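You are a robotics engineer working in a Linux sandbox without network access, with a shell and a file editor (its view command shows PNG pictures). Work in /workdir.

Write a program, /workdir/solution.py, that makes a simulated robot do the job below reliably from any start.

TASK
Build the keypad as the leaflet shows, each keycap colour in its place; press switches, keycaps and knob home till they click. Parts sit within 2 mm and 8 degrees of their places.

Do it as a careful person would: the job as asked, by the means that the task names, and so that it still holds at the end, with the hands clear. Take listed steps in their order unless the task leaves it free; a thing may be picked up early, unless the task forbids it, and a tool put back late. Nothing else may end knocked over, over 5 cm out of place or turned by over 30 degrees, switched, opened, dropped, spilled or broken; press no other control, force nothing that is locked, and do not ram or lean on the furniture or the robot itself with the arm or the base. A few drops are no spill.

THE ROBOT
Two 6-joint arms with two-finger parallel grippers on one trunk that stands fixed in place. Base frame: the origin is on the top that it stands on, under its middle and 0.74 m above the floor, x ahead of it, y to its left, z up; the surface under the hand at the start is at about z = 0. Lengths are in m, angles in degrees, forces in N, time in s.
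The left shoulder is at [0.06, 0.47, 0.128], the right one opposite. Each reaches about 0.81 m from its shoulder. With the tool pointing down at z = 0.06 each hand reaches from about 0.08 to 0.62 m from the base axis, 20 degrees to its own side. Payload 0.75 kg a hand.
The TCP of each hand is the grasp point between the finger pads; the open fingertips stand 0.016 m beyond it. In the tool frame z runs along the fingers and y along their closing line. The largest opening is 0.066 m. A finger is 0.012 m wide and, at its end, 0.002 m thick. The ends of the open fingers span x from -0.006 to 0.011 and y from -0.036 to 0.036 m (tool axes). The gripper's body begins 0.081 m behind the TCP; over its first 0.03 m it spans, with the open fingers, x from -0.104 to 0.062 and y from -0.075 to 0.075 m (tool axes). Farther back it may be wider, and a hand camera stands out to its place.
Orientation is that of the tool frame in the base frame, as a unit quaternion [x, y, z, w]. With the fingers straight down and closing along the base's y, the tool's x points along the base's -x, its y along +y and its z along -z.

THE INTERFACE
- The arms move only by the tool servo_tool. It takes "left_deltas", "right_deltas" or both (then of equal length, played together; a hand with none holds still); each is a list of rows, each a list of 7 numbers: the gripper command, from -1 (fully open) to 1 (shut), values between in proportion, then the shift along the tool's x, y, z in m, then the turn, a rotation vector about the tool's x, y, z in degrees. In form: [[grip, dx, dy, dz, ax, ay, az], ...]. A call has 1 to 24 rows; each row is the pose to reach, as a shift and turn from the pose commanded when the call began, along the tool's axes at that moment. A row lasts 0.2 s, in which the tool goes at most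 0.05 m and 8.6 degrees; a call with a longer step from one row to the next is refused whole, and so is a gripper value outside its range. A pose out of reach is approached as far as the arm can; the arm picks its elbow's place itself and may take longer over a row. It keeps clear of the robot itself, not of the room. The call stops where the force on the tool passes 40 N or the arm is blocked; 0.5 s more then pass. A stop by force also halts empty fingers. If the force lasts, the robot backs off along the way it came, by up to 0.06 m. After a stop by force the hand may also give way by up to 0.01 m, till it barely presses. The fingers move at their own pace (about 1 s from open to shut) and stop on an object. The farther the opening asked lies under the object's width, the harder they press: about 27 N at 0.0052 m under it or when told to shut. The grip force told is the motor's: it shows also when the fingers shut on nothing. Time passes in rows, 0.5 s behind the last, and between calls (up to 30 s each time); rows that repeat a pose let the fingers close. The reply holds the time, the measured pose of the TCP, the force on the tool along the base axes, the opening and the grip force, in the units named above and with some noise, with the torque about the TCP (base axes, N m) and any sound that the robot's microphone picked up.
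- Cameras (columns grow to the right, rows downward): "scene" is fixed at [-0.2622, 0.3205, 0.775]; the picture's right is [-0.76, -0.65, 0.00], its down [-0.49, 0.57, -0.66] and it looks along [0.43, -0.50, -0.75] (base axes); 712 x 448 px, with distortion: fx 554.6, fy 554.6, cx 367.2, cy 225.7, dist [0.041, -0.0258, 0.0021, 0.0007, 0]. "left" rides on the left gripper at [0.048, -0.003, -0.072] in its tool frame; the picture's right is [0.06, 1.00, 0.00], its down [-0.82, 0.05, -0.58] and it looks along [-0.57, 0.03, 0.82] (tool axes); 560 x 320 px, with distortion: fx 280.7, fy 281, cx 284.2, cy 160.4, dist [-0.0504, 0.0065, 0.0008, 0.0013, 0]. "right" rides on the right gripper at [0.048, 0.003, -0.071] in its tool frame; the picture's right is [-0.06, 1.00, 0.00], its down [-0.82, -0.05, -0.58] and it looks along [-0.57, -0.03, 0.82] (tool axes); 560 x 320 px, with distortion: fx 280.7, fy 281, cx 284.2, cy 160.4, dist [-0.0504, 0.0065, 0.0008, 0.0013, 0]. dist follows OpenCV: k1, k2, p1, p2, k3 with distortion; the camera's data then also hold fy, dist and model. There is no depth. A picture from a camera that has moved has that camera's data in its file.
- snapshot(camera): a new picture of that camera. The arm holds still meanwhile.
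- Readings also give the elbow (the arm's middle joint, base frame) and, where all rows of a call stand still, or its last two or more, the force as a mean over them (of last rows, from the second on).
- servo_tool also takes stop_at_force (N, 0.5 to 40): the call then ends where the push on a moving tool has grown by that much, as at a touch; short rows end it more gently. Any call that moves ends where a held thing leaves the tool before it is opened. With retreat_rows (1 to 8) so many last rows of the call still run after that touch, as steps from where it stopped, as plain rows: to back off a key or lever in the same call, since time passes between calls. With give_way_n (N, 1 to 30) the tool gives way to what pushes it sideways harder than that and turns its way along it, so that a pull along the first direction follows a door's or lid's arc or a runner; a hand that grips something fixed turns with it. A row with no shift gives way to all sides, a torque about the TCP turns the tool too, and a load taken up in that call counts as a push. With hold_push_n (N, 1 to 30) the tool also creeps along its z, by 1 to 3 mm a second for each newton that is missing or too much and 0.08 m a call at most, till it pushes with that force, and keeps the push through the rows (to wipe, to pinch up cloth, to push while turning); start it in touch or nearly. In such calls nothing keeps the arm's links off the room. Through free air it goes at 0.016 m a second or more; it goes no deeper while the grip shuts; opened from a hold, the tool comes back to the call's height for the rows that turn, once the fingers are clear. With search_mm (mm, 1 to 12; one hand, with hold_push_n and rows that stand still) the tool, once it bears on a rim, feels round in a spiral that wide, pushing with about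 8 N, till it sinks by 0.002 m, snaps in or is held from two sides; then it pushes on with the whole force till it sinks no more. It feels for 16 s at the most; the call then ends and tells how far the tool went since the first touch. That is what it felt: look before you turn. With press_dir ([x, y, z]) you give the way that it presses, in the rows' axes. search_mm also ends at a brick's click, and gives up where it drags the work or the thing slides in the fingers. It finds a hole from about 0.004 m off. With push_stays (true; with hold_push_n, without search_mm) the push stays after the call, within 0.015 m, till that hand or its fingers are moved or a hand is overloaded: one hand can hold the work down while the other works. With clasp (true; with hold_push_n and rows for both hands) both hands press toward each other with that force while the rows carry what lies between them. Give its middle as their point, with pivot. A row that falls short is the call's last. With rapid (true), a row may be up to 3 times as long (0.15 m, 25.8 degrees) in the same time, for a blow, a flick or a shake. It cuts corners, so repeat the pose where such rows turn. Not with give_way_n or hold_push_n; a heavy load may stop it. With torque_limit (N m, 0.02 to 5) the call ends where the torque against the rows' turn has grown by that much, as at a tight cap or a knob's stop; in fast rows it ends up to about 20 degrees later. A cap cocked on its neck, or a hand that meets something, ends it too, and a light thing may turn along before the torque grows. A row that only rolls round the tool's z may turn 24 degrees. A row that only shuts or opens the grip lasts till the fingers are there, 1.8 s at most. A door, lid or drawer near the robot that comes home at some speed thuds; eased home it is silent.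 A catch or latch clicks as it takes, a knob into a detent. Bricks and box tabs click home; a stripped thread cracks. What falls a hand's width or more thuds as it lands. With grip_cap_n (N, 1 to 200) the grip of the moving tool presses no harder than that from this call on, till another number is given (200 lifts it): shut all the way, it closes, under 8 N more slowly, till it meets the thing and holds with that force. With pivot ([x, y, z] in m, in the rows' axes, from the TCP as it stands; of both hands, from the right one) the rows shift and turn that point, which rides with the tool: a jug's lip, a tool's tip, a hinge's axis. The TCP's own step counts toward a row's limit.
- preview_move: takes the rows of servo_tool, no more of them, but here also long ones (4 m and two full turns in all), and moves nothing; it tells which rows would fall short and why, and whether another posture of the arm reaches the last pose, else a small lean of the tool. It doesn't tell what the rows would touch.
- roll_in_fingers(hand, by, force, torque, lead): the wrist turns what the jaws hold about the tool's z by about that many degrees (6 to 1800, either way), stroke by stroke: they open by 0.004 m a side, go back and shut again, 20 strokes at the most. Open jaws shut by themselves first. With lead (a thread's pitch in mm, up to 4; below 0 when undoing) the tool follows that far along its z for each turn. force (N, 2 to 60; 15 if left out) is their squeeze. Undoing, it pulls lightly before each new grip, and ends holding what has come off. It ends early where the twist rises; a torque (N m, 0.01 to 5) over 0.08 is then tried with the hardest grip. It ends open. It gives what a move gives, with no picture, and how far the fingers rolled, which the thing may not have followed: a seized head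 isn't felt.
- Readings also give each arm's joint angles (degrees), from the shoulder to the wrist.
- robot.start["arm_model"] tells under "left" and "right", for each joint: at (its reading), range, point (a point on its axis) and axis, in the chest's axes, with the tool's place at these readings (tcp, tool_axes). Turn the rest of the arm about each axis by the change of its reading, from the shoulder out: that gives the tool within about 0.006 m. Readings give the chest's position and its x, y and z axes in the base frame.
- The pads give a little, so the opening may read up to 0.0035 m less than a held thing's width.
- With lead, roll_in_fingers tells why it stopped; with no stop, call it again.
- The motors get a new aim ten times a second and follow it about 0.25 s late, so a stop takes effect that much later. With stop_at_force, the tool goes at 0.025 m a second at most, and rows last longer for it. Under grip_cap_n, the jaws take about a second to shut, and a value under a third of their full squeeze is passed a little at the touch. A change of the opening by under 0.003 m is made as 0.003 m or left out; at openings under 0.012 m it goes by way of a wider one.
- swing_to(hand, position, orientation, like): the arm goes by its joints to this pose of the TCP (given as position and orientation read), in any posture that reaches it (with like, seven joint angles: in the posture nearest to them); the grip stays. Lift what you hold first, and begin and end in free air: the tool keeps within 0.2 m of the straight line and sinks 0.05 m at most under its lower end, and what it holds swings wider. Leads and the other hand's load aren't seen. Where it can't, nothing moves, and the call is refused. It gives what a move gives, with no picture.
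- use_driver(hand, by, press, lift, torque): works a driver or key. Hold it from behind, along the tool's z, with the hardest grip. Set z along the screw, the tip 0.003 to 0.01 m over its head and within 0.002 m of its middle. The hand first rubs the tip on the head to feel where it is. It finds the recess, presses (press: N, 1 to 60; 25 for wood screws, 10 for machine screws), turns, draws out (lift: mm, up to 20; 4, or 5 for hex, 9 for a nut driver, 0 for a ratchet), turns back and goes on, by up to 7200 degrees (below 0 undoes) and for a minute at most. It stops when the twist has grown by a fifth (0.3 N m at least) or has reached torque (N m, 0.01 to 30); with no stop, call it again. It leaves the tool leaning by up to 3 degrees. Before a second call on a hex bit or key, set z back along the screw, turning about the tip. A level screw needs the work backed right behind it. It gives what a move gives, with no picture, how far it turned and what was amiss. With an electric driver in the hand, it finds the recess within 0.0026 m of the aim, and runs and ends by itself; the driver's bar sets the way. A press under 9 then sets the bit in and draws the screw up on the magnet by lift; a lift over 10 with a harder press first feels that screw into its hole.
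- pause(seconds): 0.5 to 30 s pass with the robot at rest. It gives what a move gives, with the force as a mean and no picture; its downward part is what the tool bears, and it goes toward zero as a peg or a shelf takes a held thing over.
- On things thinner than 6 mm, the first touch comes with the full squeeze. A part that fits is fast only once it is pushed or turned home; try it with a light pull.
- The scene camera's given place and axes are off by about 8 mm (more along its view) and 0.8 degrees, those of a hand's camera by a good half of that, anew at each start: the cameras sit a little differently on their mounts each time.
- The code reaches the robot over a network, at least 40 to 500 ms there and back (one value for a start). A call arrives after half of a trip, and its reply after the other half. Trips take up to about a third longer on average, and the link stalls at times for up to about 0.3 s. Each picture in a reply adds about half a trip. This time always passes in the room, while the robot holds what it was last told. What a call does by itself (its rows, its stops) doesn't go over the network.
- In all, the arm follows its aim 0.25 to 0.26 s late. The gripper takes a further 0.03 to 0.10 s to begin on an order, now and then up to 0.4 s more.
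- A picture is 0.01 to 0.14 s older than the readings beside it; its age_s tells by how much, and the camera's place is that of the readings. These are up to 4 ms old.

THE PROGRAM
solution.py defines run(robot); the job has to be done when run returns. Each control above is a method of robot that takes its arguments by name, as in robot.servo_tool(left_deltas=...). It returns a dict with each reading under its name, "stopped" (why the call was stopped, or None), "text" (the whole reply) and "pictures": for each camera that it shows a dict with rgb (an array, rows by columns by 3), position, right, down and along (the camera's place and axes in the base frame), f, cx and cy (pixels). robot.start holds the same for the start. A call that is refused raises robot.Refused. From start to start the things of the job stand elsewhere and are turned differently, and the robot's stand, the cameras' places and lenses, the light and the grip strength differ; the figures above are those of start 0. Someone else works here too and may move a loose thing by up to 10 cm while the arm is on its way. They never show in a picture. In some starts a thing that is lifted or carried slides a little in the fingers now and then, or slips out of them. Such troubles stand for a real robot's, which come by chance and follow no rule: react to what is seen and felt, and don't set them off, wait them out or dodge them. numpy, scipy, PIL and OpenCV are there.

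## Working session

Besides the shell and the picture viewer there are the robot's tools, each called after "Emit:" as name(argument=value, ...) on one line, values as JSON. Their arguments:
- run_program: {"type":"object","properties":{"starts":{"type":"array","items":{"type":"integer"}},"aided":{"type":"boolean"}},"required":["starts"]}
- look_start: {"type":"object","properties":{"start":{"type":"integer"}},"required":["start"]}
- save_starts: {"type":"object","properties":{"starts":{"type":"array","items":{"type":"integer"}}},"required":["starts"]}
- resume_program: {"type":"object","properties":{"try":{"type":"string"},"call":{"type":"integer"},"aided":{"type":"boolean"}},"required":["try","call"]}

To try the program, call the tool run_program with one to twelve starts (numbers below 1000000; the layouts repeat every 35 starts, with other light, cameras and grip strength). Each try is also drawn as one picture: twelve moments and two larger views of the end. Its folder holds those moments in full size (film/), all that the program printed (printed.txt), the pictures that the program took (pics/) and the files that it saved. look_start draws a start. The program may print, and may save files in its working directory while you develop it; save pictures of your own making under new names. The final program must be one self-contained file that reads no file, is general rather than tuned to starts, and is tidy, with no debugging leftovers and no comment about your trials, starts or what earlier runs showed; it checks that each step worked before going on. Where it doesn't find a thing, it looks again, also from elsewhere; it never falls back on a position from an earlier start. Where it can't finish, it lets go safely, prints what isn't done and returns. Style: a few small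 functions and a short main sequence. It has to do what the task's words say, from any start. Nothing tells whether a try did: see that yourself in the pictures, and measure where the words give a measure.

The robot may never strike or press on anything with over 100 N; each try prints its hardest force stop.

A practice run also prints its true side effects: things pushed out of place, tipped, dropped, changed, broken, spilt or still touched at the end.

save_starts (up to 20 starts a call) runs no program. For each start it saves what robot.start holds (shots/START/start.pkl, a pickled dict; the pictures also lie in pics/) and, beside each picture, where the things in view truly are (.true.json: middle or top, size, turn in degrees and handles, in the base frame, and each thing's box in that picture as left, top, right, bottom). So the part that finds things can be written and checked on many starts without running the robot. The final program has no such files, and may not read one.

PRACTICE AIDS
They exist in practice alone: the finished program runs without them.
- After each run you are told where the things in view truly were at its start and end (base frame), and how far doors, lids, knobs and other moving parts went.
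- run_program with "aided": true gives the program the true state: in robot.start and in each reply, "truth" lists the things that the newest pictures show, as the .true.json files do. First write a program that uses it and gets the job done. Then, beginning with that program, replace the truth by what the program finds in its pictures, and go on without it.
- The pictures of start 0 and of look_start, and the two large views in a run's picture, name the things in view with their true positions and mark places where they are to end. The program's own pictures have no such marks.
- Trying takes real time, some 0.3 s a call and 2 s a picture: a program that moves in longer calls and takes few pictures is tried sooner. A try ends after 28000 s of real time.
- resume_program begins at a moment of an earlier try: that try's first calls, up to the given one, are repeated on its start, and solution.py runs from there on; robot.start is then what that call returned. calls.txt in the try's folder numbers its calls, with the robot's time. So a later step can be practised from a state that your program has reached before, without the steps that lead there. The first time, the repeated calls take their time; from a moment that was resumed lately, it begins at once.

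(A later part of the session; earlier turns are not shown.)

```bash
cd /workdir && ls && wc -l src/* && cat tools/build.sh && cat src/10_kin.py src/20_shapes.py
```

```text
out
pics
runs
shots
solution.py
src
start0
tools
  112 src/10_kin.py
  108 src/20_shapes.py
  267 src/30_vision.py
  175 src/40_arm.py
   97 src/50_room.py
  114 src/55_finding.py
  196 src/60_bench.py
  232 src/70_job.py
 1301 total
#!/bin/bash
# usage: build.sh [dev tail]
cd /workdir
if [ -z "$1" ]; then cat src/*.py > solution.py; else cat src/*.py tools/dev.py "$@" > solution.py; fi
python -c "import ast;ast.parse(open('solution.py').read())" && wc -l solution.py
from collections import namedtuple

import cv2
import numpy as np
from scipy.spatial import ConvexHull
from scipy.spatial.transform import Rotation

MM = 0.001
DEG = np.pi / 180


# ---------------------------------------------------------------- poses

def pose(position=(0, 0, 0), rotation=None):
    matrix = np.eye(4)
    matrix[:3, 3] = position
    if rotation is not None:
        matrix[:3, :3] = rotation
    return matrix


def about_y(angle):
    c, s = np.cos(angle), np.sin(angle)
    return np.array([[c, 0, s], [0, 1, 0], [-s, 0, c]])


def about_z(angle):
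    c, s = np.cos(angle), np.sin(angle)
    return np.array([[c, -s, 0], [s, c, 0], [0, 0, 1]])


def flat(x, y, yaw, z=0.0):
    """The pose of something that stands level."""
    return pose((x, y, z), about_z(yaw))


def from_twist(twist):
    return pose(twist[:3], cv2.Rodrigues(np.array(twist[3:], float))[0])


def to_twist(matrix):
    return np.r_[matrix[:3, 3], Rotation.from_matrix(matrix[:3, :3]).as_rotvec()]


def inverse(matrix):
    rotation = matrix[:3, :3].T
    return pose(-rotation @ matrix[:3, 3], rotation)


def apply(matrix, points):
    return np.asarray(points) @ matrix[:3, :3].T + matrix[:3, 3]


def raised(matrix, height):
    return pose((0, 0, height)) @ matrix


def heading(matrix):
    return np.arctan2(matrix[1, 0], matrix[0, 0])


def distance_between(first, second):
    return np.linalg.norm(first[:2, 3] - second[:2, 3])


def pointing_down(position, yaw, tilt=0.0):
    """A tool pose whose camera faces along yaw; tilt swings the fingers that way too."""
    return pose(position, about_z(yaw) @ about_y(np.pi - tilt))


# ---------------------------------------------------------------- kinematics

UPPER_ARM = np.array([0.05955, 0.0, 0.3])
FOREARM = 0.3
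WRIST_TO_TCP = 0.1998


def forward(shoulder, q):
    """The tool's pose at the joint angles q; all roll joints count anticlockwise."""
    upper = about_z(q[0]) @ about_y(q[1])
    fore = upper @ about_y(q[2])
    tool = fore @ about_z(q[3]) @ about_y(q[4]) @ about_z(q[5])
    return pose(shoulder + upper @ UPPER_ARM + fore[:, 2] * FOREARM + tool[:, 2] * WRIST_TO_TCP, tool)


def backward(shoulder, tool):
    """The elbow-up joint angles for a tool pose, or None beyond reach."""
    wrist = tool[:3, 3] - tool[:3, 2] * WRIST_TO_TCP - shoulder
    upper, span = np.linalg.norm(UPPER_ARM), np.linalg.norm(wrist)
    if not 0.03 < span < upper + FOREARM:
        return None
    lean = np.arccos(wrist[2] / span)
    first = lean - np.arccos((upper ** 2 + span ** 2 - FOREARM ** 2) / (2 * upper * span))
    second = lean + np.arccos((FOREARM ** 2 + span ** 2 - upper ** 2) / (2 * FOREARM * span))
    swing, lift = np.arctan2(wrist[1], wrist[0]), first - np.arctan2(UPPER_ARM[0], UPPER_ARM[2])
    rest = (about_z(swing) @ about_y(second)).T @ tool[:3, :3]
    return np.array([swing, lift, second - lift, np.arctan2(rest[1, 2], rest[0, 2]),
                     np.arccos(np.clip(rest[2, 2], -1, 1)), np.arctan2(rest[2, 1], -rest[2, 0])])


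def jacobian(shoulder, q):
    """The tool's twist, in its own axes, for a turn of each joint."""
    back = inverse(forward(shoulder, q))
    return np.array([to_twist(back @ forward(shoulder, q + step)) for step in np.eye(6) * 1e-6]).T / 1e-6


def fused_joints(shoulder, q, tool):
    """The joint angles that agree best with both the rounded joint readings and the tool's reading."""
    weights = 0.033 * DEG / np.repeat([0.1 * MM, 0.06 * DEG], 3)
    slopes = jacobian(shoulder, q) * weights[:, None]
    miss = weights * to_twist(inverse(forward(shoulder, q)) @ tool)
    return q + np.linalg.solve(slopes.T @ slopes + np.eye(6), slopes.T @ miss)


# ---------------------------------------------------------------- shapes (sizes in mm)

def rectangle(width, depth, z, x=0.0, y=0.0):
    return np.array([[x + i * width / 2, y + j * depth / 2, z] for i, j in ((-1, -1), (1, -1), (1, 1), (-1, 1))])


def square(size, z, x=0.0, y=0.0):
    return rectangle(size, size, z, x, y)


def circle(diameter, z, x=0.0, y=0.0, corners=24):
    angles, radius = np.arange(corners) * 2 * np.pi / corners, diameter / 2 / np.cos(np.pi / corners)
    return np.c_[x + np.cos(angles) * radius, y + np.sin(angles) * radius, np.full(corners, z)]


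def outline(*rings):
    return [edge for ring in rings for edge in zip(ring, np.roll(ring, -1, axis=0))]


class Shape:
    """Edges, sampled as points with directions, and the convex solids that can hide them."""

    def __init__(self, edges, solids=(), spacing=1.5):
        self.edges, self.solids = np.array(edges, float), [np.array(solid, float) for solid in solids]
        starts, spans = self.edges[:, 0], self.edges[:, 1] - self.edges[:, 0]
        lengths = np.linalg.norm(spans, axis=1)
        counts = np.maximum(lengths // spacing - 1, 1).astype(int)
        self.edge_of = np.repeat(np.arange(len(counts)), counts)
        shares = np.concatenate([(np.arange(count) + 1) / (count + 1) for count in counts])
        self.points = (starts[self.edge_of] + spans[self.edge_of] * shares[:, None]) * MM
        self.along = (spans / lengths[:, None])[self.edge_of]
        self.faces = [np.unique(ConvexHull(solid * MM).equations.round(7), axis=0) for solid in self.solids]

    def unhidden(self, eye):
        """Which points have a free line of sight to the eye."""
        free = np.ones(len(self.points), bool)
        for faces in self.faces:
            near = self.points @ faces[:, :3].T + faces[:, 3] + 0.05 * MM
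            far = eye @ faces[:, :3].T + faces[:, 3]
            crossing = near / (near - far + 1e-12)
            enters = np.where(near > 0, np.where(far > 0, 2, crossing), 0).max(axis=1)
            leaves = np.where((near <= 0) & (far > 0), crossing, 1).min(axis=1)
            free &= enters >= leaves
        return free


def switch_shape():
    foot, skirt, waist, top = square(13.9, 0), square(15, 5.7), square(14.8, 9.4), square(12.4, 11.1)
    return Shape(outline(foot, skirt, waist, top, square(6.9, 11.15)) + list(zip(foot, square(13.9, 4.6))) + list(zip(skirt, waist)),
                 [np.r_[foot, square(13.9, 5.7)], np.r_[skirt, waist, top], np.r_[square(3.5, 11.1), square(3.5, 15)]])


def cap_shape():
    foot, top = square(17.6, 0), square(15.5, 10)
    return Shape(outline(foot, top) + list(zip(foot, top)), [np.r_[foot, top]])


def knob_shape():
    foot, shoulder, top = circle(26.1, 0), circle(26, 15.2), circle(24.5, 16)
    return Shape(outline(foot, shoulder, top), [np.r_[foot, shoulder, top]])


PLATE = 18.0
SOCKETS = [(x, y) for y in (20, -20) for x in (-46, -21, 4)]
SHAFT = (43, -10)

# grip: the height of the fingertips over the part's foot. mouth, entered, home: the height of that foot in the case at the
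# first touch, once it is safely in, and after the click. within: how well it is lined up. press: newtons while it is held.
Kind = namedtuple("Kind", "shape width height grip mouth entered home within press turns")
SWITCH = Kind(switch_shape(), 15.6, 15, grip=7.5, mouth=PLATE, entered=15.8, home=13.2, within=0.55, press=15, turns=4)
CAP = Kind(cap_shape(), 17.6, 10, grip=3, mouth=28.2, entered=26.6, home=25, within=0.8, press=30, turns=4)
KNOB = Kind(knob_shape(), 26.1, 16, grip=6, mouth=32, entered=27, home=21, within=0.7, press=35, turns=12)

# The leaflet's steps: back row before front row, switches before keycaps, the knob last.
COLOURS = ["red", "yellow", "green", "blue", "white", "purple"]
STEPS = ([("switch", SWITCH, socket) for socket in SOCKETS]
         + [(colour + " keycap", CAP, socket) for colour, socket in zip(COLOURS, SOCKETS)] + [("knob", KNOB, SHAFT)])


def in_case(xy, z, turn=0.0):
    return flat(xy[0] * MM, xy[1] * MM, turn, z * MM)


def case_shape(seated=()):
    """The case with parts on it, given as pairs of a shape and its offset."""
    top = rectangle(132, 78, PLATE)
    edges = outline(top, rectangle(32, 14, PLATE, 42.5, 22), *[square(14.35, PLATE, x, y) for x, y in SOCKETS])
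    solids = [np.r_[circle(6, PLATE, *SHAFT, 8), circle(6, 32, *SHAFT, 8)], np.r_[top, rectangle(132, 78, 0)]]
    for shape, offset in seated:
        edges += list(shape.edges + offset)
        solids += [solid + offset for solid in shape.solids]
    return Shape(edges, solids, spacing=2.2)


# A finger as the hand's camera sees it, y counted outward from its pad: flank, two tip corners, inner edge.
FINGER = np.array([[14.03, 16.63, -15.87], [8.41, 0.09, 16.32], [-1.59, -0.15, 15.13], [-20.18, 5.06, -35.0]])
TIPS = np.array([3.4, 0.0, 15.8]) * MM


def finger_outline(width, side):
    return (FINGER + (0, width / MM / 2, 0)) * (1, side, 1)


def fingers_shape(width):
    outlines = [finger_outline(width, side) for side in (-1, 1)]
    return Shape([edge for corners in outlines for edge in zip(corners, corners[1:])])
```

```bash
cd /workdir && cat src/30_vision.py
```

```text
# ---------------------------------------------------------------- pictures

DIRECTIONS = 12


def camera_pose(picture):
    axes = np.array([picture["right"], picture["down"], picture["along"]]).T
    return pose(picture["position"], Rotation.from_matrix(axes).as_matrix())


def sample(image, pixels):
    pixels = np.asarray(pixels, np.float32)
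    return cv2.remap(image, pixels[..., 0], pixels[..., 1], cv2.INTER_CUBIC, borderMode=cv2.BORDER_REPLICATE)


def edge_maps(image, clear):
    """For each of several directions across an edge: how clearly each pixel shows such an edge."""
    smooth = cv2.GaussianBlur(image, (0, 0), 0.8)
    across, down = cv2.Sobel(smooth, -1, 1, 0) / 8, cv2.Sobel(smooth, -1, 0, 1) / 8
    total = np.sum(across ** 2 + down ** 2, axis=2)
    angles = np.arange(DIRECTIONS) * np.pi / DIRECTIONS
    shares = [np.sum((across * np.cos(a) + down * np.sin(a)) ** 2, axis=2) / (total + 1e-3) for a in angles]
    strength = np.sqrt(total) / (np.sqrt(total) + 8)
    return [np.where(clear, share ** 4 * strength - 0.27 * strength, 0).astype(np.float32) for share in shares]


def shifted_scores(maps, pixels, normals, low, size):
    """How well edge points match the maps at every shift from low on, as a table of that size."""
    bins = np.round(np.arctan2(normals[:, 1], normals[:, 0]) * DIRECTIONS / np.pi).astype(int) % DIRECTIONS
    scores = np.zeros((size[1], size[0]), np.float32)
    height, width = maps[0].shape
    for (u, v), direction in zip(np.round(pixels + low).astype(int), bins):
        left, top, right, bottom = max(u, 0), max(v, 0), min(u + size[0], width), min(v + size[1], height)
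        if left < right and top < bottom:
            scores[top - v:bottom - v, left - u:right - u] += maps[direction][top:bottom, left:right]
    return scores


class Shot:
    """A picture from a hand's camera, with the joint readings that go with it."""

    def __init__(self, arm, picture):
        self.arm = arm
        self.image = picture["rgb"].astype(np.float32)
        self.focal, self.centre = np.array([picture["f"], picture["fy"]]), np.array([picture["cx"], picture["cy"]])
        self.distortion = picture["dist"]
        self.q = arm.q
        self.clear = np.zeros(self.image.shape[:2], np.uint8)
        self.clear[3:-3, 3:-3] = 1
        self._maps = None

    def camera(self, state=None):
        return self.arm.camera(self.q, state)

    def project(self, points):
        k1, k2, p1, p2, _ = self.distortion
        x, y = np.moveaxis(np.clip(points[..., :2] / np.maximum(points[..., 2:], 0.01), -1.6, 1.6), -1, 0)
        r2 = x * x + y * y
        gain = 1 + k1 * r2 + k2 * r2 * r2
        bent = (x * gain + 2 * p1 * x * y + p2 * (r2 + 2 * x * x), y * gain + p1 * (r2 + 2 * y * y) + 2 * p2 * x * y)
        return np.stack(bent, axis=-1) * self.focal + self.centre

    def shows(self, pixels):
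        u, v = np.moveaxis(np.clip(np.round(pixels).astype(int), 0, np.array(self.clear.shape[::-1]) - 1), -1, 0)
        return self.clear[v, u] > 0

    def cover(self, polygon, border=5):
        polygon = [np.round(polygon).astype(np.int32)]
        cv2.fillPoly(self.clear, polygon, 0)
        cv2.polylines(self.clear, polygon, True, 0, border)
        self._maps = None

    def cover_solid(self, view, corners, border=5):
        """Covers the convex solid with these corners, which it samples, as they may lie behind the camera."""
        points = apply(view, (corners[:, None] + (corners - corners[:, None]) * np.linspace(0, 1, 9)[:, None, None, None]).reshape(-1, 3))
        pixels = self.project(points[points[:, 2] > 0.02]).astype(np.float32)
        if len(pixels):
            self.cover(cv2.convexHull(pixels)[:, 0], border)

    def cover_fingers(self):
        for side in (-1, 1):
            corners = finger_outline(self.arm.width, side)
            pixels = self.project(apply(inverse(self.arm.mount()), corners * MM))
            flank, _, _, inner = pixels
            below = inner + 3 * (inner - pixels[2])
            self.cover(np.r_[[flank + (600 * side, 0)], pixels, [below, below + (900 * side, 0)]], border=7)

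    def maps(self):
        if self._maps is None:
            self._maps = edge_maps(self.image, self.clear > 0)
        return self._maps

    def trace(self, shape, view):
        """Where a shape's points fall, the directions across their edges, and which are unhidden."""
        points = apply(view, shape.points)
        pixels = self.project(points)
        along = self.project(points + shape.along @ view[:3, :3].T * MM) - pixels
        lengths = np.linalg.norm(along, axis=1)
        broadside = lengths * points[:, 2] > 0.2 * MM * self.focal[0]
        normals = along[:, ::-1] * (1, -1) / (lengths[:, None] + 1e-9)
        return pixels, normals, broadside & shape.unhidden(inverse(view)[:3, 3])

    def nearest_edges(self, pixels, normals, reach):
        """How far along its normal the clearest edge lies from each pixel, and its contrast."""
        steps = np.arange(-reach - 1.5, reach + 1.6, 0.5)
        lines = pixels[:, None] + normals[:, None] * steps[:, None]
        sideways = normals[:, None, ::-1] * (1, -1)
        colours = sum(sample(self.image, lines + sideways * side) for side in (-1, 0, 1)) / 3
        contrast = np.linalg.norm(colours[:, 4:] - colours[:, :-4], axis=2)
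        before, middle, after, steps = contrast[:, :-2], contrast[:, 1:-1], contrast[:, 2:], steps[3:-3]
        merit = ((middle >= before) & (middle >= after)) * np.minimum(middle, 40) * np.exp(-(steps / reach) ** 2)
        best = np.arange(len(pixels)), merit.argmax(axis=1)
        bend = np.minimum(before[best] - 2 * middle[best] + after[best], -1e-6)
        offsets = steps[best[1]] + np.clip(0.25 * (before[best] - after[best]) / bend, -0.5, 0.5)
        return offsets, np.where(merit[best] > 0, middle[best], 0)


# ---------------------------------------------------------------- fitting shapes

class Fit:
    """A shape's pose in a picture: the expected view, bent by a twist until its edges match."""

    PIXEL_NOISE, EDGE_BIAS = 0.3, 0.2

    def __init__(self, shot, shape, view, prior, twist, reaches=(3.5, 2.5, 2.0, 1.5, 1.5)):
        self.twist, self.covariance, self.support, self.matched = twist, prior, 0.0, 0
        certainty = np.linalg.inv(prior)
        for reach in reaches:
            self.view = view @ from_twist(self.twist)
            pixels, normals, seen = shot.trace(shape, self.view)
            seen &= shot.shows(pixels)
            if seen.sum() < 8:
                self.support, self.matched = 0.0, 0
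                return
            offsets, contrast = shot.nearest_edges(pixels[seen], normals[seen], reach)
            slopes = self.slopes(shot, shape.points[seen], normals[seen])
            misses = offsets
            for _ in range(3):
                weights = self.weights(shape.edge_of[seen], contrast, misses / (0.3 * reach))
                self.covariance = np.linalg.inv(slopes.T @ (slopes * weights[:, None]) + certainty)
                step = self.covariance @ (slopes.T @ (weights * offsets) - certainty @ self.twist)
                misses = offsets - slopes @ step
            self.view = self.view @ from_twist(step)
            self.twist = to_twist(inverse(view) @ self.view)
        self.matched = np.sum((np.abs(misses) < 0.8) & (contrast > 10))
        self.support = self.matched / seen.sum()

    def slopes(self, shot, points, normals):
        """How far each edge point moves across its edge for each component of a twist."""
        placed = apply(self.view, points)
        pull = np.c_[normals, -np.sum(normals * placed[:, :2], axis=1) / placed[:, 2]] * shot.focal[0] / placed[:, 2:]
        pull = pull @ self.view[:3, :3]
        return np.c_[pull, np.cross(points, pull)]

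    def weights(self, edge_of, contrast, misses):
        """Faint and stray points count less, and the points of one edge share an error."""
        weights = np.clip((contrast - 6) / 20, 0, 1) / (1 + misses ** 2) ** 2 / self.PIXEL_NOISE ** 2
        return weights / (1 + np.bincount(edge_of, weights)[edge_of] * self.EDGE_BIAS ** 2)


def rough_twists(shot, shape, view, prior, tries=40, keep=3):
    """The twists within the prior at which the shape lies best on the picture's edges."""
    pixels, _, seen = shot.trace(shape, view)
    inside = np.all((pixels > -30) & (pixels < np.array(shot.clear.shape[::-1]) + 30), axis=1) & seen
    if inside.sum() < 8:
        return []
    middle = shape.points[inside].mean(axis=0)
    slide = np.array([shot.project(apply(view @ from_twist(step), middle)) for step in np.eye(6) * 1e-5])
    slide = (slide - shot.project(apply(view, middle))).T / 1e-5
    spread = slide @ prior @ slide.T
    to_shift = prior @ slide.T @ np.linalg.inv(spread)
    reach = int(min(3.5 * np.sqrt(spread.diagonal().max()) + 2, 60))
    shifts = np.mgrid[-reach:reach + 1, -reach:reach + 1][::-1].reshape(2, -1).T
    unlikely = 0.002 * inside.sum() * np.sum(shifts @ np.linalg.inv(spread + np.eye(2)) * shifts, axis=1)
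    draws = np.random.default_rng(0).multivariate_normal(np.zeros(6), 1.5 * prior, tries)
    found = []
    for twist in [np.zeros(6), *(draws - draws @ slide.T @ to_shift.T)]:
        pixels, normals, seen = shot.trace(shape, view @ from_twist(twist))
        scores = shifted_scores(shot.maps(), pixels[seen], normals[seen], -reach, (2 * reach + 1,) * 2).ravel() - unlikely
        start = view @ from_twist(twist + to_shift @ shifts[scores.argmax()])
        wanted = shot.project(apply(view @ from_twist(twist), middle)) + shifts[scores.argmax()]
        start[:2, 3] += (wanted - shot.project(apply(start, middle))) * apply(start, middle)[2] / shot.focal
        found.append((scores.max(), to_twist(inverse(view) @ start)))
    return [twist for _, twist in sorted(found, key=lambda item: -item[0])[:keep]]


def best_fit(shot, shape, view, prior, tries=12):
    starts = [np.zeros(6)] + rough_twists(shot, shape, view, prior, tries)
    return max((Fit(shot, shape, view, prior, twist) for twist in starts), key=lambda fit: fit.matched * fit.support)


# ---------------------------------------------------------------- what is known

class Estimate:
    """One Kalman filter for the errors of both arms and the places of all things."""

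    def __init__(self):
        self.mean, self.covariance = np.zeros(0), np.zeros((0, 0))

    def add(self, spread):
        index = len(self.mean) + np.arange(len(spread))
        self.mean, self.covariance = np.pad(self.mean, (0, len(spread))), np.pad(self.covariance, (0, len(spread)))
        self.blur(index, spread)
        return index

    def blur(self, index, spread):
        self.covariance[index, index] += np.square(spread)

    def restart(self, index, spread):
        self.mean[index] = self.covariance[index] = self.covariance[:, index] = 0
        self.blur(index, spread)

    def predict(self, placing, index):
        """A pose that depends on these entries, the covariance of its twist, and that with all entries."""
        expected = placing(self.mean)
        back, slopes = inverse(expected), np.zeros((6, len(self.mean)))
        for entry in index:
            change = back @ placing(self.mean + 1e-6 * (np.arange(len(self.mean)) == entry))
            slopes[:, entry] = np.r_[change[:3, 3], change[2, 1], change[0, 2], change[1, 0]] / 1e-6
        return expected, slopes @ self.covariance @ slopes.T, self.covariance @ slopes.T

    def correct(self, prior, link, twist, posterior):
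        gain = link @ np.linalg.inv(prior)
        self.mean = self.mean + gain @ twist
        self.covariance = self.covariance - gain @ (prior - posterior) @ gain.T


def spread(sideways, height, lean, turn):
    """Standard deviations for a twist, from mm and degrees."""
    return np.array([sideways * MM, sideways * MM, height * MM, lean * DEG, lean * DEG, turn * DEG])


class Thing:
    """Something with a known shape, placed in the base frame or, while held, in a tool's frame."""

    SLACK = np.diag(spread(0.1, 0.2, 0.15, 0.05) ** 2)

    def __init__(self, estimate, shape):
        self.estimate, self.shape = estimate, shape
        self.index = estimate.add(np.zeros(6))
        self.origin, self.holder = np.eye(4), None

    def put(self, origin, doubt, holder=None):
        self.origin, self.holder = origin, holder
        self.estimate.restart(self.index, doubt)

    def place(self, state=None):
        return self.origin @ from_twist((self.estimate.mean if state is None else state)[self.index])

    def expected_in(self, shot):
        def view(state):
            camera = shot.arm.mount(state) if self.holder else shot.camera(state)
            return inverse(camera) @ self.place(state)

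        view, prior, link = self.estimate.predict(view, np.r_[shot.arm.index, self.index])
        return view, prior + self.SLACK, link

    def observe(self, shot, support=0.5, tries=12):
        """Learns from the thing's look in a picture; gives the fit, or None if it is not where expected."""
        view, prior, link = self.expected_in(shot)
        fit = best_fit(shot, self.shape, view, prior, tries)
        if fit.support < support or fit.matched < 15 or fit.twist @ np.linalg.solve(prior, fit.twist) > 40:
            return None
        self.estimate.correct(prior, link, fit.twist, fit.covariance)
        return fit
```

```bash
cd /workdir && cat src/40_arm.py src/50_room.py
```

```text
# ---------------------------------------------------------------- the arms

OPENING = 0.066


class Arm:
    """One arm. Poses are true ones; joint angles are those that the motors read."""

    ROW_SHIFT, ROW_TURN, MOST_ROWS = 0.035, 8.0 * DEG, 24
    OFFSETS = np.array([1.2, 1.2, 1.2, 2.0, 2.0, 2.5]) * DEG
    FLEX = np.array([3.0, 2.0, 1.0]) * DEG
    MOUNT = spread(4, 6, 0.5, 0.5)
    STIFFNESS = np.array([56, 345, 295, 13, 48, 13.5])

    def __init__(self, robot, side, estimate):
        self.robot, self.side, self.estimate = robot, side, estimate
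        self.outward = 1 if side == "left" else -1
        self.shoulder = np.array([0.06, 0.47 * self.outward, 0.128])
        self.index = estimate.add(np.r_[self.OFFSETS, self.FLEX, self.MOUNT])
        self.learnt_lag = np.zeros((2, 6))
        self.grip, self.q, self.clicks, self.upset = -1.0, None, 0, True
        self.read(robot.start)
        self.command = self.q
        self.given_mount = inverse(forward(self.shoulder, self.q)) @ camera_pose(robot.start["pictures"][side])
        self.mount_readings = []

    # what the readings mean

    def errors(self, q, state=None):
        own = (self.estimate.mean if state is None else state)[self.index]
        fore = np.sin(q[1] + q[2])
        loads = (0.3 * (np.sin(q[1] + 0.2) + fore) - 0.35, fore - 0.95, np.sin(q[1] + q[2] + q[4]))
        return own[:6] + np.insert(own[6:9] * loads, (0, 2, 3), 0)

    def tool(self, q=None, state=None):
        q = self.q if q is None else q
        return forward(self.shoulder, q + self.errors(q, state))

    def mount(self, state=None):
        return self.given_mount @ from_twist((self.estimate.mean if state is None else state)[self.index[9:]])

    def camera(self, q, state=None):
        return self.tool(q, state) @ self.mount(state)

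    def joints_for(self, tool):
        q = backward(self.shoulder, tool)
        return None if q is None else q - self.errors(q - self.errors(q))

    def read(self, reply):
        side = self.side
        tool = pose(reply[side + "_position"], Rotation.from_quat(reply[side + "_orientation"]).as_matrix())
        q = fused_joints(self.shoulder, np.radians(np.delete(reply[side + "_joint angles"], 2)), tool)
        if self.q is not None:
            moved = min(np.abs(q - self.q)[:5].max(), 0.6) + 0.1 * abs(q[5] - self.q[5])
            self.estimate.blur(self.index[:6], np.full(6, 0.1 * DEG * np.sqrt(moved)))
        self.q, self.width = q, reply[side + "_gripper_width"]
        self.force = np.array(reply[side + "_wrist_force"])
        self.clicks += "heard: snap" in reply["text"]

    def snapshot(self):
        """A picture; its camera's place is read back into joint angles by the usual offset between the two."""
        reply = self.robot.snapshot(camera=self.side)
        picture, self.clicks = reply["pictures"][self.side], self.clicks + ("heard: snap" in reply["text"])
        tool = camera_pose(picture) @ inverse(self.given_mount)
        self.mount_readings.append(to_twist(inverse(forward(self.shoulder, self.q)) @ tool))
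        self.q = backward(self.shoulder, tool @ inverse(from_twist(np.median(self.mount_readings, axis=0))))
        return Shot(self, picture)

    def look(self):
        shot = self.snapshot()
        shot.cover_fingers()
        return shot

    # moving

    def lag(self, q, direction):
        """How far each joint stays from its command after turning in a direction (+1, -1, or 0 at rest)."""
        reach = 0.3 * (np.sin(q[1] + 0.2) + np.sin(q[1] + q[2]))
        usual = np.array([[-0.22, 1.7 * reach - 0.75, -0.3, -0.3, -0.3, -0.3], [0.25, 4.8 * reach, 0.8, 0.3, 0.35, 0.3]])
        forth, back = usual * DEG + self.learnt_lag
        return (forth + back + direction * (forth - back)) / 2

    def rows(self, commands):
        back = inverse(forward(self.shoulder, self.command))
        twists = [to_twist(back @ forward(self.shoulder, q)) for q in commands]
        return [[self.grip, *twist[:3].tolist(), *np.degrees(twist[3:]).tolist()] for twist in twists]

    def send(self, commands, **options):
        """Plays joint commands, one a row; gives the last reply."""
        for first in range(0, len(commands), self.MOST_ROWS):
            batch = commands[first:first + self.MOST_ROWS]
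            reply = self.robot.servo_tool(**{self.side + "_deltas": self.rows(batch)}, **options)
            self.read(reply)
            self.command = batch[-1]
            if reply["stopped"] or "out of reach" in reply["text"]:
                self.command, self.upset = self.q, True
                break
        return reply

    def steps(self, start, end, shift):
        """Joint angles from start to end, in steps that fit a row."""
        marks = [forward(self.shoulder, q) for q in np.linspace(start, end, 5)]
        twists = np.array([to_twist(inverse(a) @ b) for a, b in zip(marks, marks[1:])])
        need = max(np.linalg.norm(twists[:, :3], axis=1).max() / shift, np.linalg.norm(twists[:, 3:], axis=1).max() / self.ROW_TURN)
        return list(np.linspace(start, end, int(4.2 * need) + 2)[1:])

    def follow(self, route, shift=ROW_SHIFT, **options):
        """Goes through joint angles, leading each joint by its friction, and eases into the last."""
        path = [self.q]
        for goal in route:
            path += self.steps(path[-1], goal, shift)
        path[-1:] = [path[-2] + (path[-1] - path[-2]) * share for share in (0.6, 0.9, 1.0)]
        direction, commands, anchor = np.zeros(6), [self.command], self.q
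        for q in path[1:]:
            turned = np.abs(q - anchor) > 0.03 * DEG
            direction, anchor = np.where(turned, np.sign(q - anchor), direction), np.where(turned, q, anchor)
            commands += self.steps(commands[-1], q - self.lag(q, direction), 0.047)
        reply = self.send(commands[1:], **options)
        if not reply["stopped"] and not options:
            self.learn_lag(direction, np.abs(path[-1] - path[0]), self.q - path[-1])
        return reply

    def learn_lag(self, direction, travel, miss):
        gain = np.where(travel > 0.3 * DEG, 0.7, 0.4) * (np.abs(miss) < 1.5 * DEG)
        self.learnt_lag += gain * miss * np.array([np.where(direction == sign, 1, 0.25) for sign in (1, -1)])

    def move(self, tool, shift=0.012, **options):
        """A short, straight move."""
        return self.follow([self.joints_for(tool)], shift, **options)

    def shift(self, by, rows=2, **options):
        """Moves the command without turning it, which the motors follow most smoothly."""
        start = forward(self.shoulder, self.command)
        return self.send([backward(self.shoulder, pose(by * share) @ start) for share in np.linspace(0, 1, rows + 1)[1:]], **options)

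    def relax(self):
        """Commands the place where the arm is, so that it pushes on nothing."""
        self.send(self.steps(self.command, self.q - self.lag(self.q, 0), 0.01))

    def press(self, most):
        """Pushes straight down on what the hand touches, harder and harder, until it clicks or with that many newtons."""
        clicks, start = self.clicks, self.command
        push = forward(self.shoulder, self.q)[:3, :3].T @ (0, 0, -1)
        give = jacobian(self.shoulder, self.q).T @ np.r_[push, np.cross(TIPS, push)] / self.STIFFNESS
        for force in range(5, most + 1, 5):
            rows = self.steps(self.command, start + force * give, 0.004)
            reply = self.send(rows + rows[-1:] * 2)
            note("  push", force, self.force, reply["stopped"])
            if reply["stopped"] or self.clicks > clicks or np.linalg.norm(self.force) > 31:
                break
        self.relax()

    def set_opening(self, width):
        self.grip = float(np.clip(1 - 2 * width / OPENING, -1, 1))

    def open_to(self, width):
        self.set_opening(width)
        return self.send([self.command])

    def swing(self, tool):
        """A free move by the joints, which also makes the commanded pose known."""
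        quaternion = Rotation.from_matrix(tool[:3, :3]).as_quat()
        self.read(self.robot.swing_to(hand=self.side, position=tool[:3, 3].tolist(), orientation=quaternion.tolist()))
        self.command, self.upset = backward(self.shoulder, tool), False

    def calibrate_mount(self):
        """Finds where the camera truly sits, from the look of the fingers."""
        fingers = Thing(self.estimate, None)
        fingers.put(np.eye(4), np.zeros(6), holder=self)
        for width in (0.02, 0.044, OPENING):
            self.open_to(width)
            fingers.shape = fingers_shape(self.width)
            fingers.observe(self.snapshot(), tries=40)


# ---------------------------------------------------------------- keeping clear

CRUISE = 0.058
BODY = np.array([(x, side * y, z) for side in (-1, 1) for x, y, z in (
    (-104, 22, -85), (-65, 22, -85), (-104, 22, -125), (62, 20, -68), (62, 20, -110), (25, 75, -81), (-25, 75, -81),
    (25, 40, -81), (-25, 40, -81), (25, 75, -111), (-25, 75, -111), (35, 35, -200), (-35, 35, -200))]) * MM
FINGER_POINTS = np.array([(x, side * y, z) for side in (-1, 1) for low, high, back, z in (
    (-3, 9, 2.5, 16), (-6, 10, 6, 8), (-8, 11, 9, 1), (-11, 13, 13, -8), (-14, 14, 17, -16), (-17, 15, 27, -29), (-20, 15, 38, -42))
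    for x in (low, (low + high) / 2, high) for y in (0.01, back)]) * MM
LEAFLET_LEAN, LEAFLET_WIDTH, LEAFLET_HEIGHT = 27 * DEG, 0.42, 0.265


def tips_at(point, yaw, tilt=0.0):
    """The tool pose that has the fingertips at a point."""
    return pointing_down(point, yaw, tilt) @ pose(-TIPS)


def lifted(tool, height):
    return raised(tool, max(0.0, height - apply(tool, TIPS)[2]))


def before_leaflet(points, half_width):
    """How far points keep from a leaflet, in the frame of the middle of its foot."""
    x, y, z = points.T
    return np.max([z * np.sin(LEAFLET_LEAN) - x * np.cos(LEAFLET_LEAN), z - LEAFLET_HEIGHT, np.abs(y) - half_width], axis=0).min()


class Room:
    """What the arms must keep clear of: their own bases, the mast, the wall, the leaflets and the table."""

    WALL = -0.572
    MOST_SWING = 75.5 * DEG

    def __init__(self):
        self.leaflets = [(flat(0.395, 0.0, 0.0), 0.6), (flat(0.415, 0.47, 0.0), 0.275)]

    def margin(self, arm, tool, opening, boxes=()):
        """Roughly how many metres a pose has to spare, also from boxes; below zero it is not to be used."""
        q = arm.joints_for(tool)
        if q is None:
            return -1.0
        fingers = FINGER_POINTS + np.sign(FINGER_POINTS) * (0, opening / 2, 0)
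        body = apply(tool, BODY)
        hand = np.r_[body, apply(tool, fingers)]
        upper_arm = about_z(q[0]) @ about_y(q[1])[:, 2]
        offsets = hand - arm.shoulder
        return min(
            (self.MOST_SWING + arm.outward * q[0]) * 1.0, (50 * DEG - arm.outward * q[0]) * 0.3,
            (q[2] - 32 * DEG) * 0.1, (75 * DEG - abs(q[3])) * 0.1, (168 * DEG - abs(q[5])) * 0.1,
            (q[4] - 15 * DEG) * 0.1, (120 * DEG - q[4]) * 0.1,
            np.maximum(np.hypot(*offsets[:, :2].T) - 0.121, hand[:, 2] - 0.1).min(),
            np.linalg.norm(offsets - np.outer(np.clip(offsets @ upper_arm, 0, 0.3), upper_arm), axis=1).min() - 0.06,
            np.hypot(hand[:, 0] + 0.2 * hand[:, 2], hand[:, 1]).min() - 0.055,
            min(hand[:, 1].min(), arm.shoulder[1] + 0.3 * upper_arm[1] - 0.04) - self.WALL,
            *(before_leaflet(apply(inverse(foot), hand), half_width) - 0.006 for foot, half_width in self.leaflets),
            body[:, 2].min() - 0.024,
            *(np.max(np.abs(apply(inverse(place), hand)) - size, axis=1).min() - 0.002 for place, size in boxes))

    def vantage(self, arm, point, distance, slant=0.0, yaw=None):
        """The pose from which the camera sees a point, as nearly as can be at that slant and facing that way."""
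        choices = []
        for turn in np.arange(0, 360, 20) * DEG:
            for lean in np.array([0, 12, 24, 36, 48]) * DEG:
                tool = pointing_down(point - distance * about_z(turn) @ (np.sin(lean), 0, -np.cos(lean)), turn, lean - 25 * DEG)
                tool = lifted(tool @ pose(-arm.mount()[:3, 3]), CRUISE)
                if self.margin(arm, tool, OPENING) > 0.002:
                    wrong_way = 0.1 * np.abs(arm.joints_for(tool) - arm.q).max() if yaw is None else 1 - np.cos(turn - yaw)
                    choices.append((abs(lean - slant) + wrong_way, tool))
        return min(choices, key=lambda choice: choice[0], default=(0, None))[1]

    def level_path(self, arm, corners, height):
        """Joint angles through the corners, with the fingertips nowhere under the height."""
        path = [corners[0]]
        for start, end in zip(corners, corners[1:]):
            for q in np.linspace(start, end, 2 + int(np.abs(end - start)[:5].max() / (10 * DEG)))[1:]:
                higher = arm.joints_for(lifted(arm.tool(q), height))
                path.append(q if higher is None else higher)
        return path

    def travel(self, arm, goal, height=CRUISE):
        """Rises, crosses by the freest of a few ways, and comes down to the goal."""
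        start, end = (arm.joints_for(lifted(tool, height)) for tool in (arm.tool(), goal))
        start, middle = (arm.q if start is None else start), (arm.q + end) / 2
        ways = [[start, end]]
        for reach in (0.33, 0.27, 0.4):
            point = arm.shoulder * (1, 1, 0) + about_z(middle[0]) @ (reach, 0, height + 0.02)
            detour = arm.joints_for(tips_at(point, middle[0]))
            ways.append([start, np.r_[detour[:5], middle[5]], end])
            ways.append([start, np.r_[start[0], detour[1:5], start[5]], np.r_[end[0], detour[1:5], end[5]], end])
        paths = [self.level_path(arm, way, height) for way in ways]
        path = max(paths, key=lambda path: round(min(0.004, *(self.margin(arm, arm.tool(q), arm.width) for q in path)), 3))
        if arm.upset:
            arm.follow([start])
            arm.swing(forward(arm.shoulder, arm.command))
        return arm.follow(path + [arm.joints_for(goal)])
```

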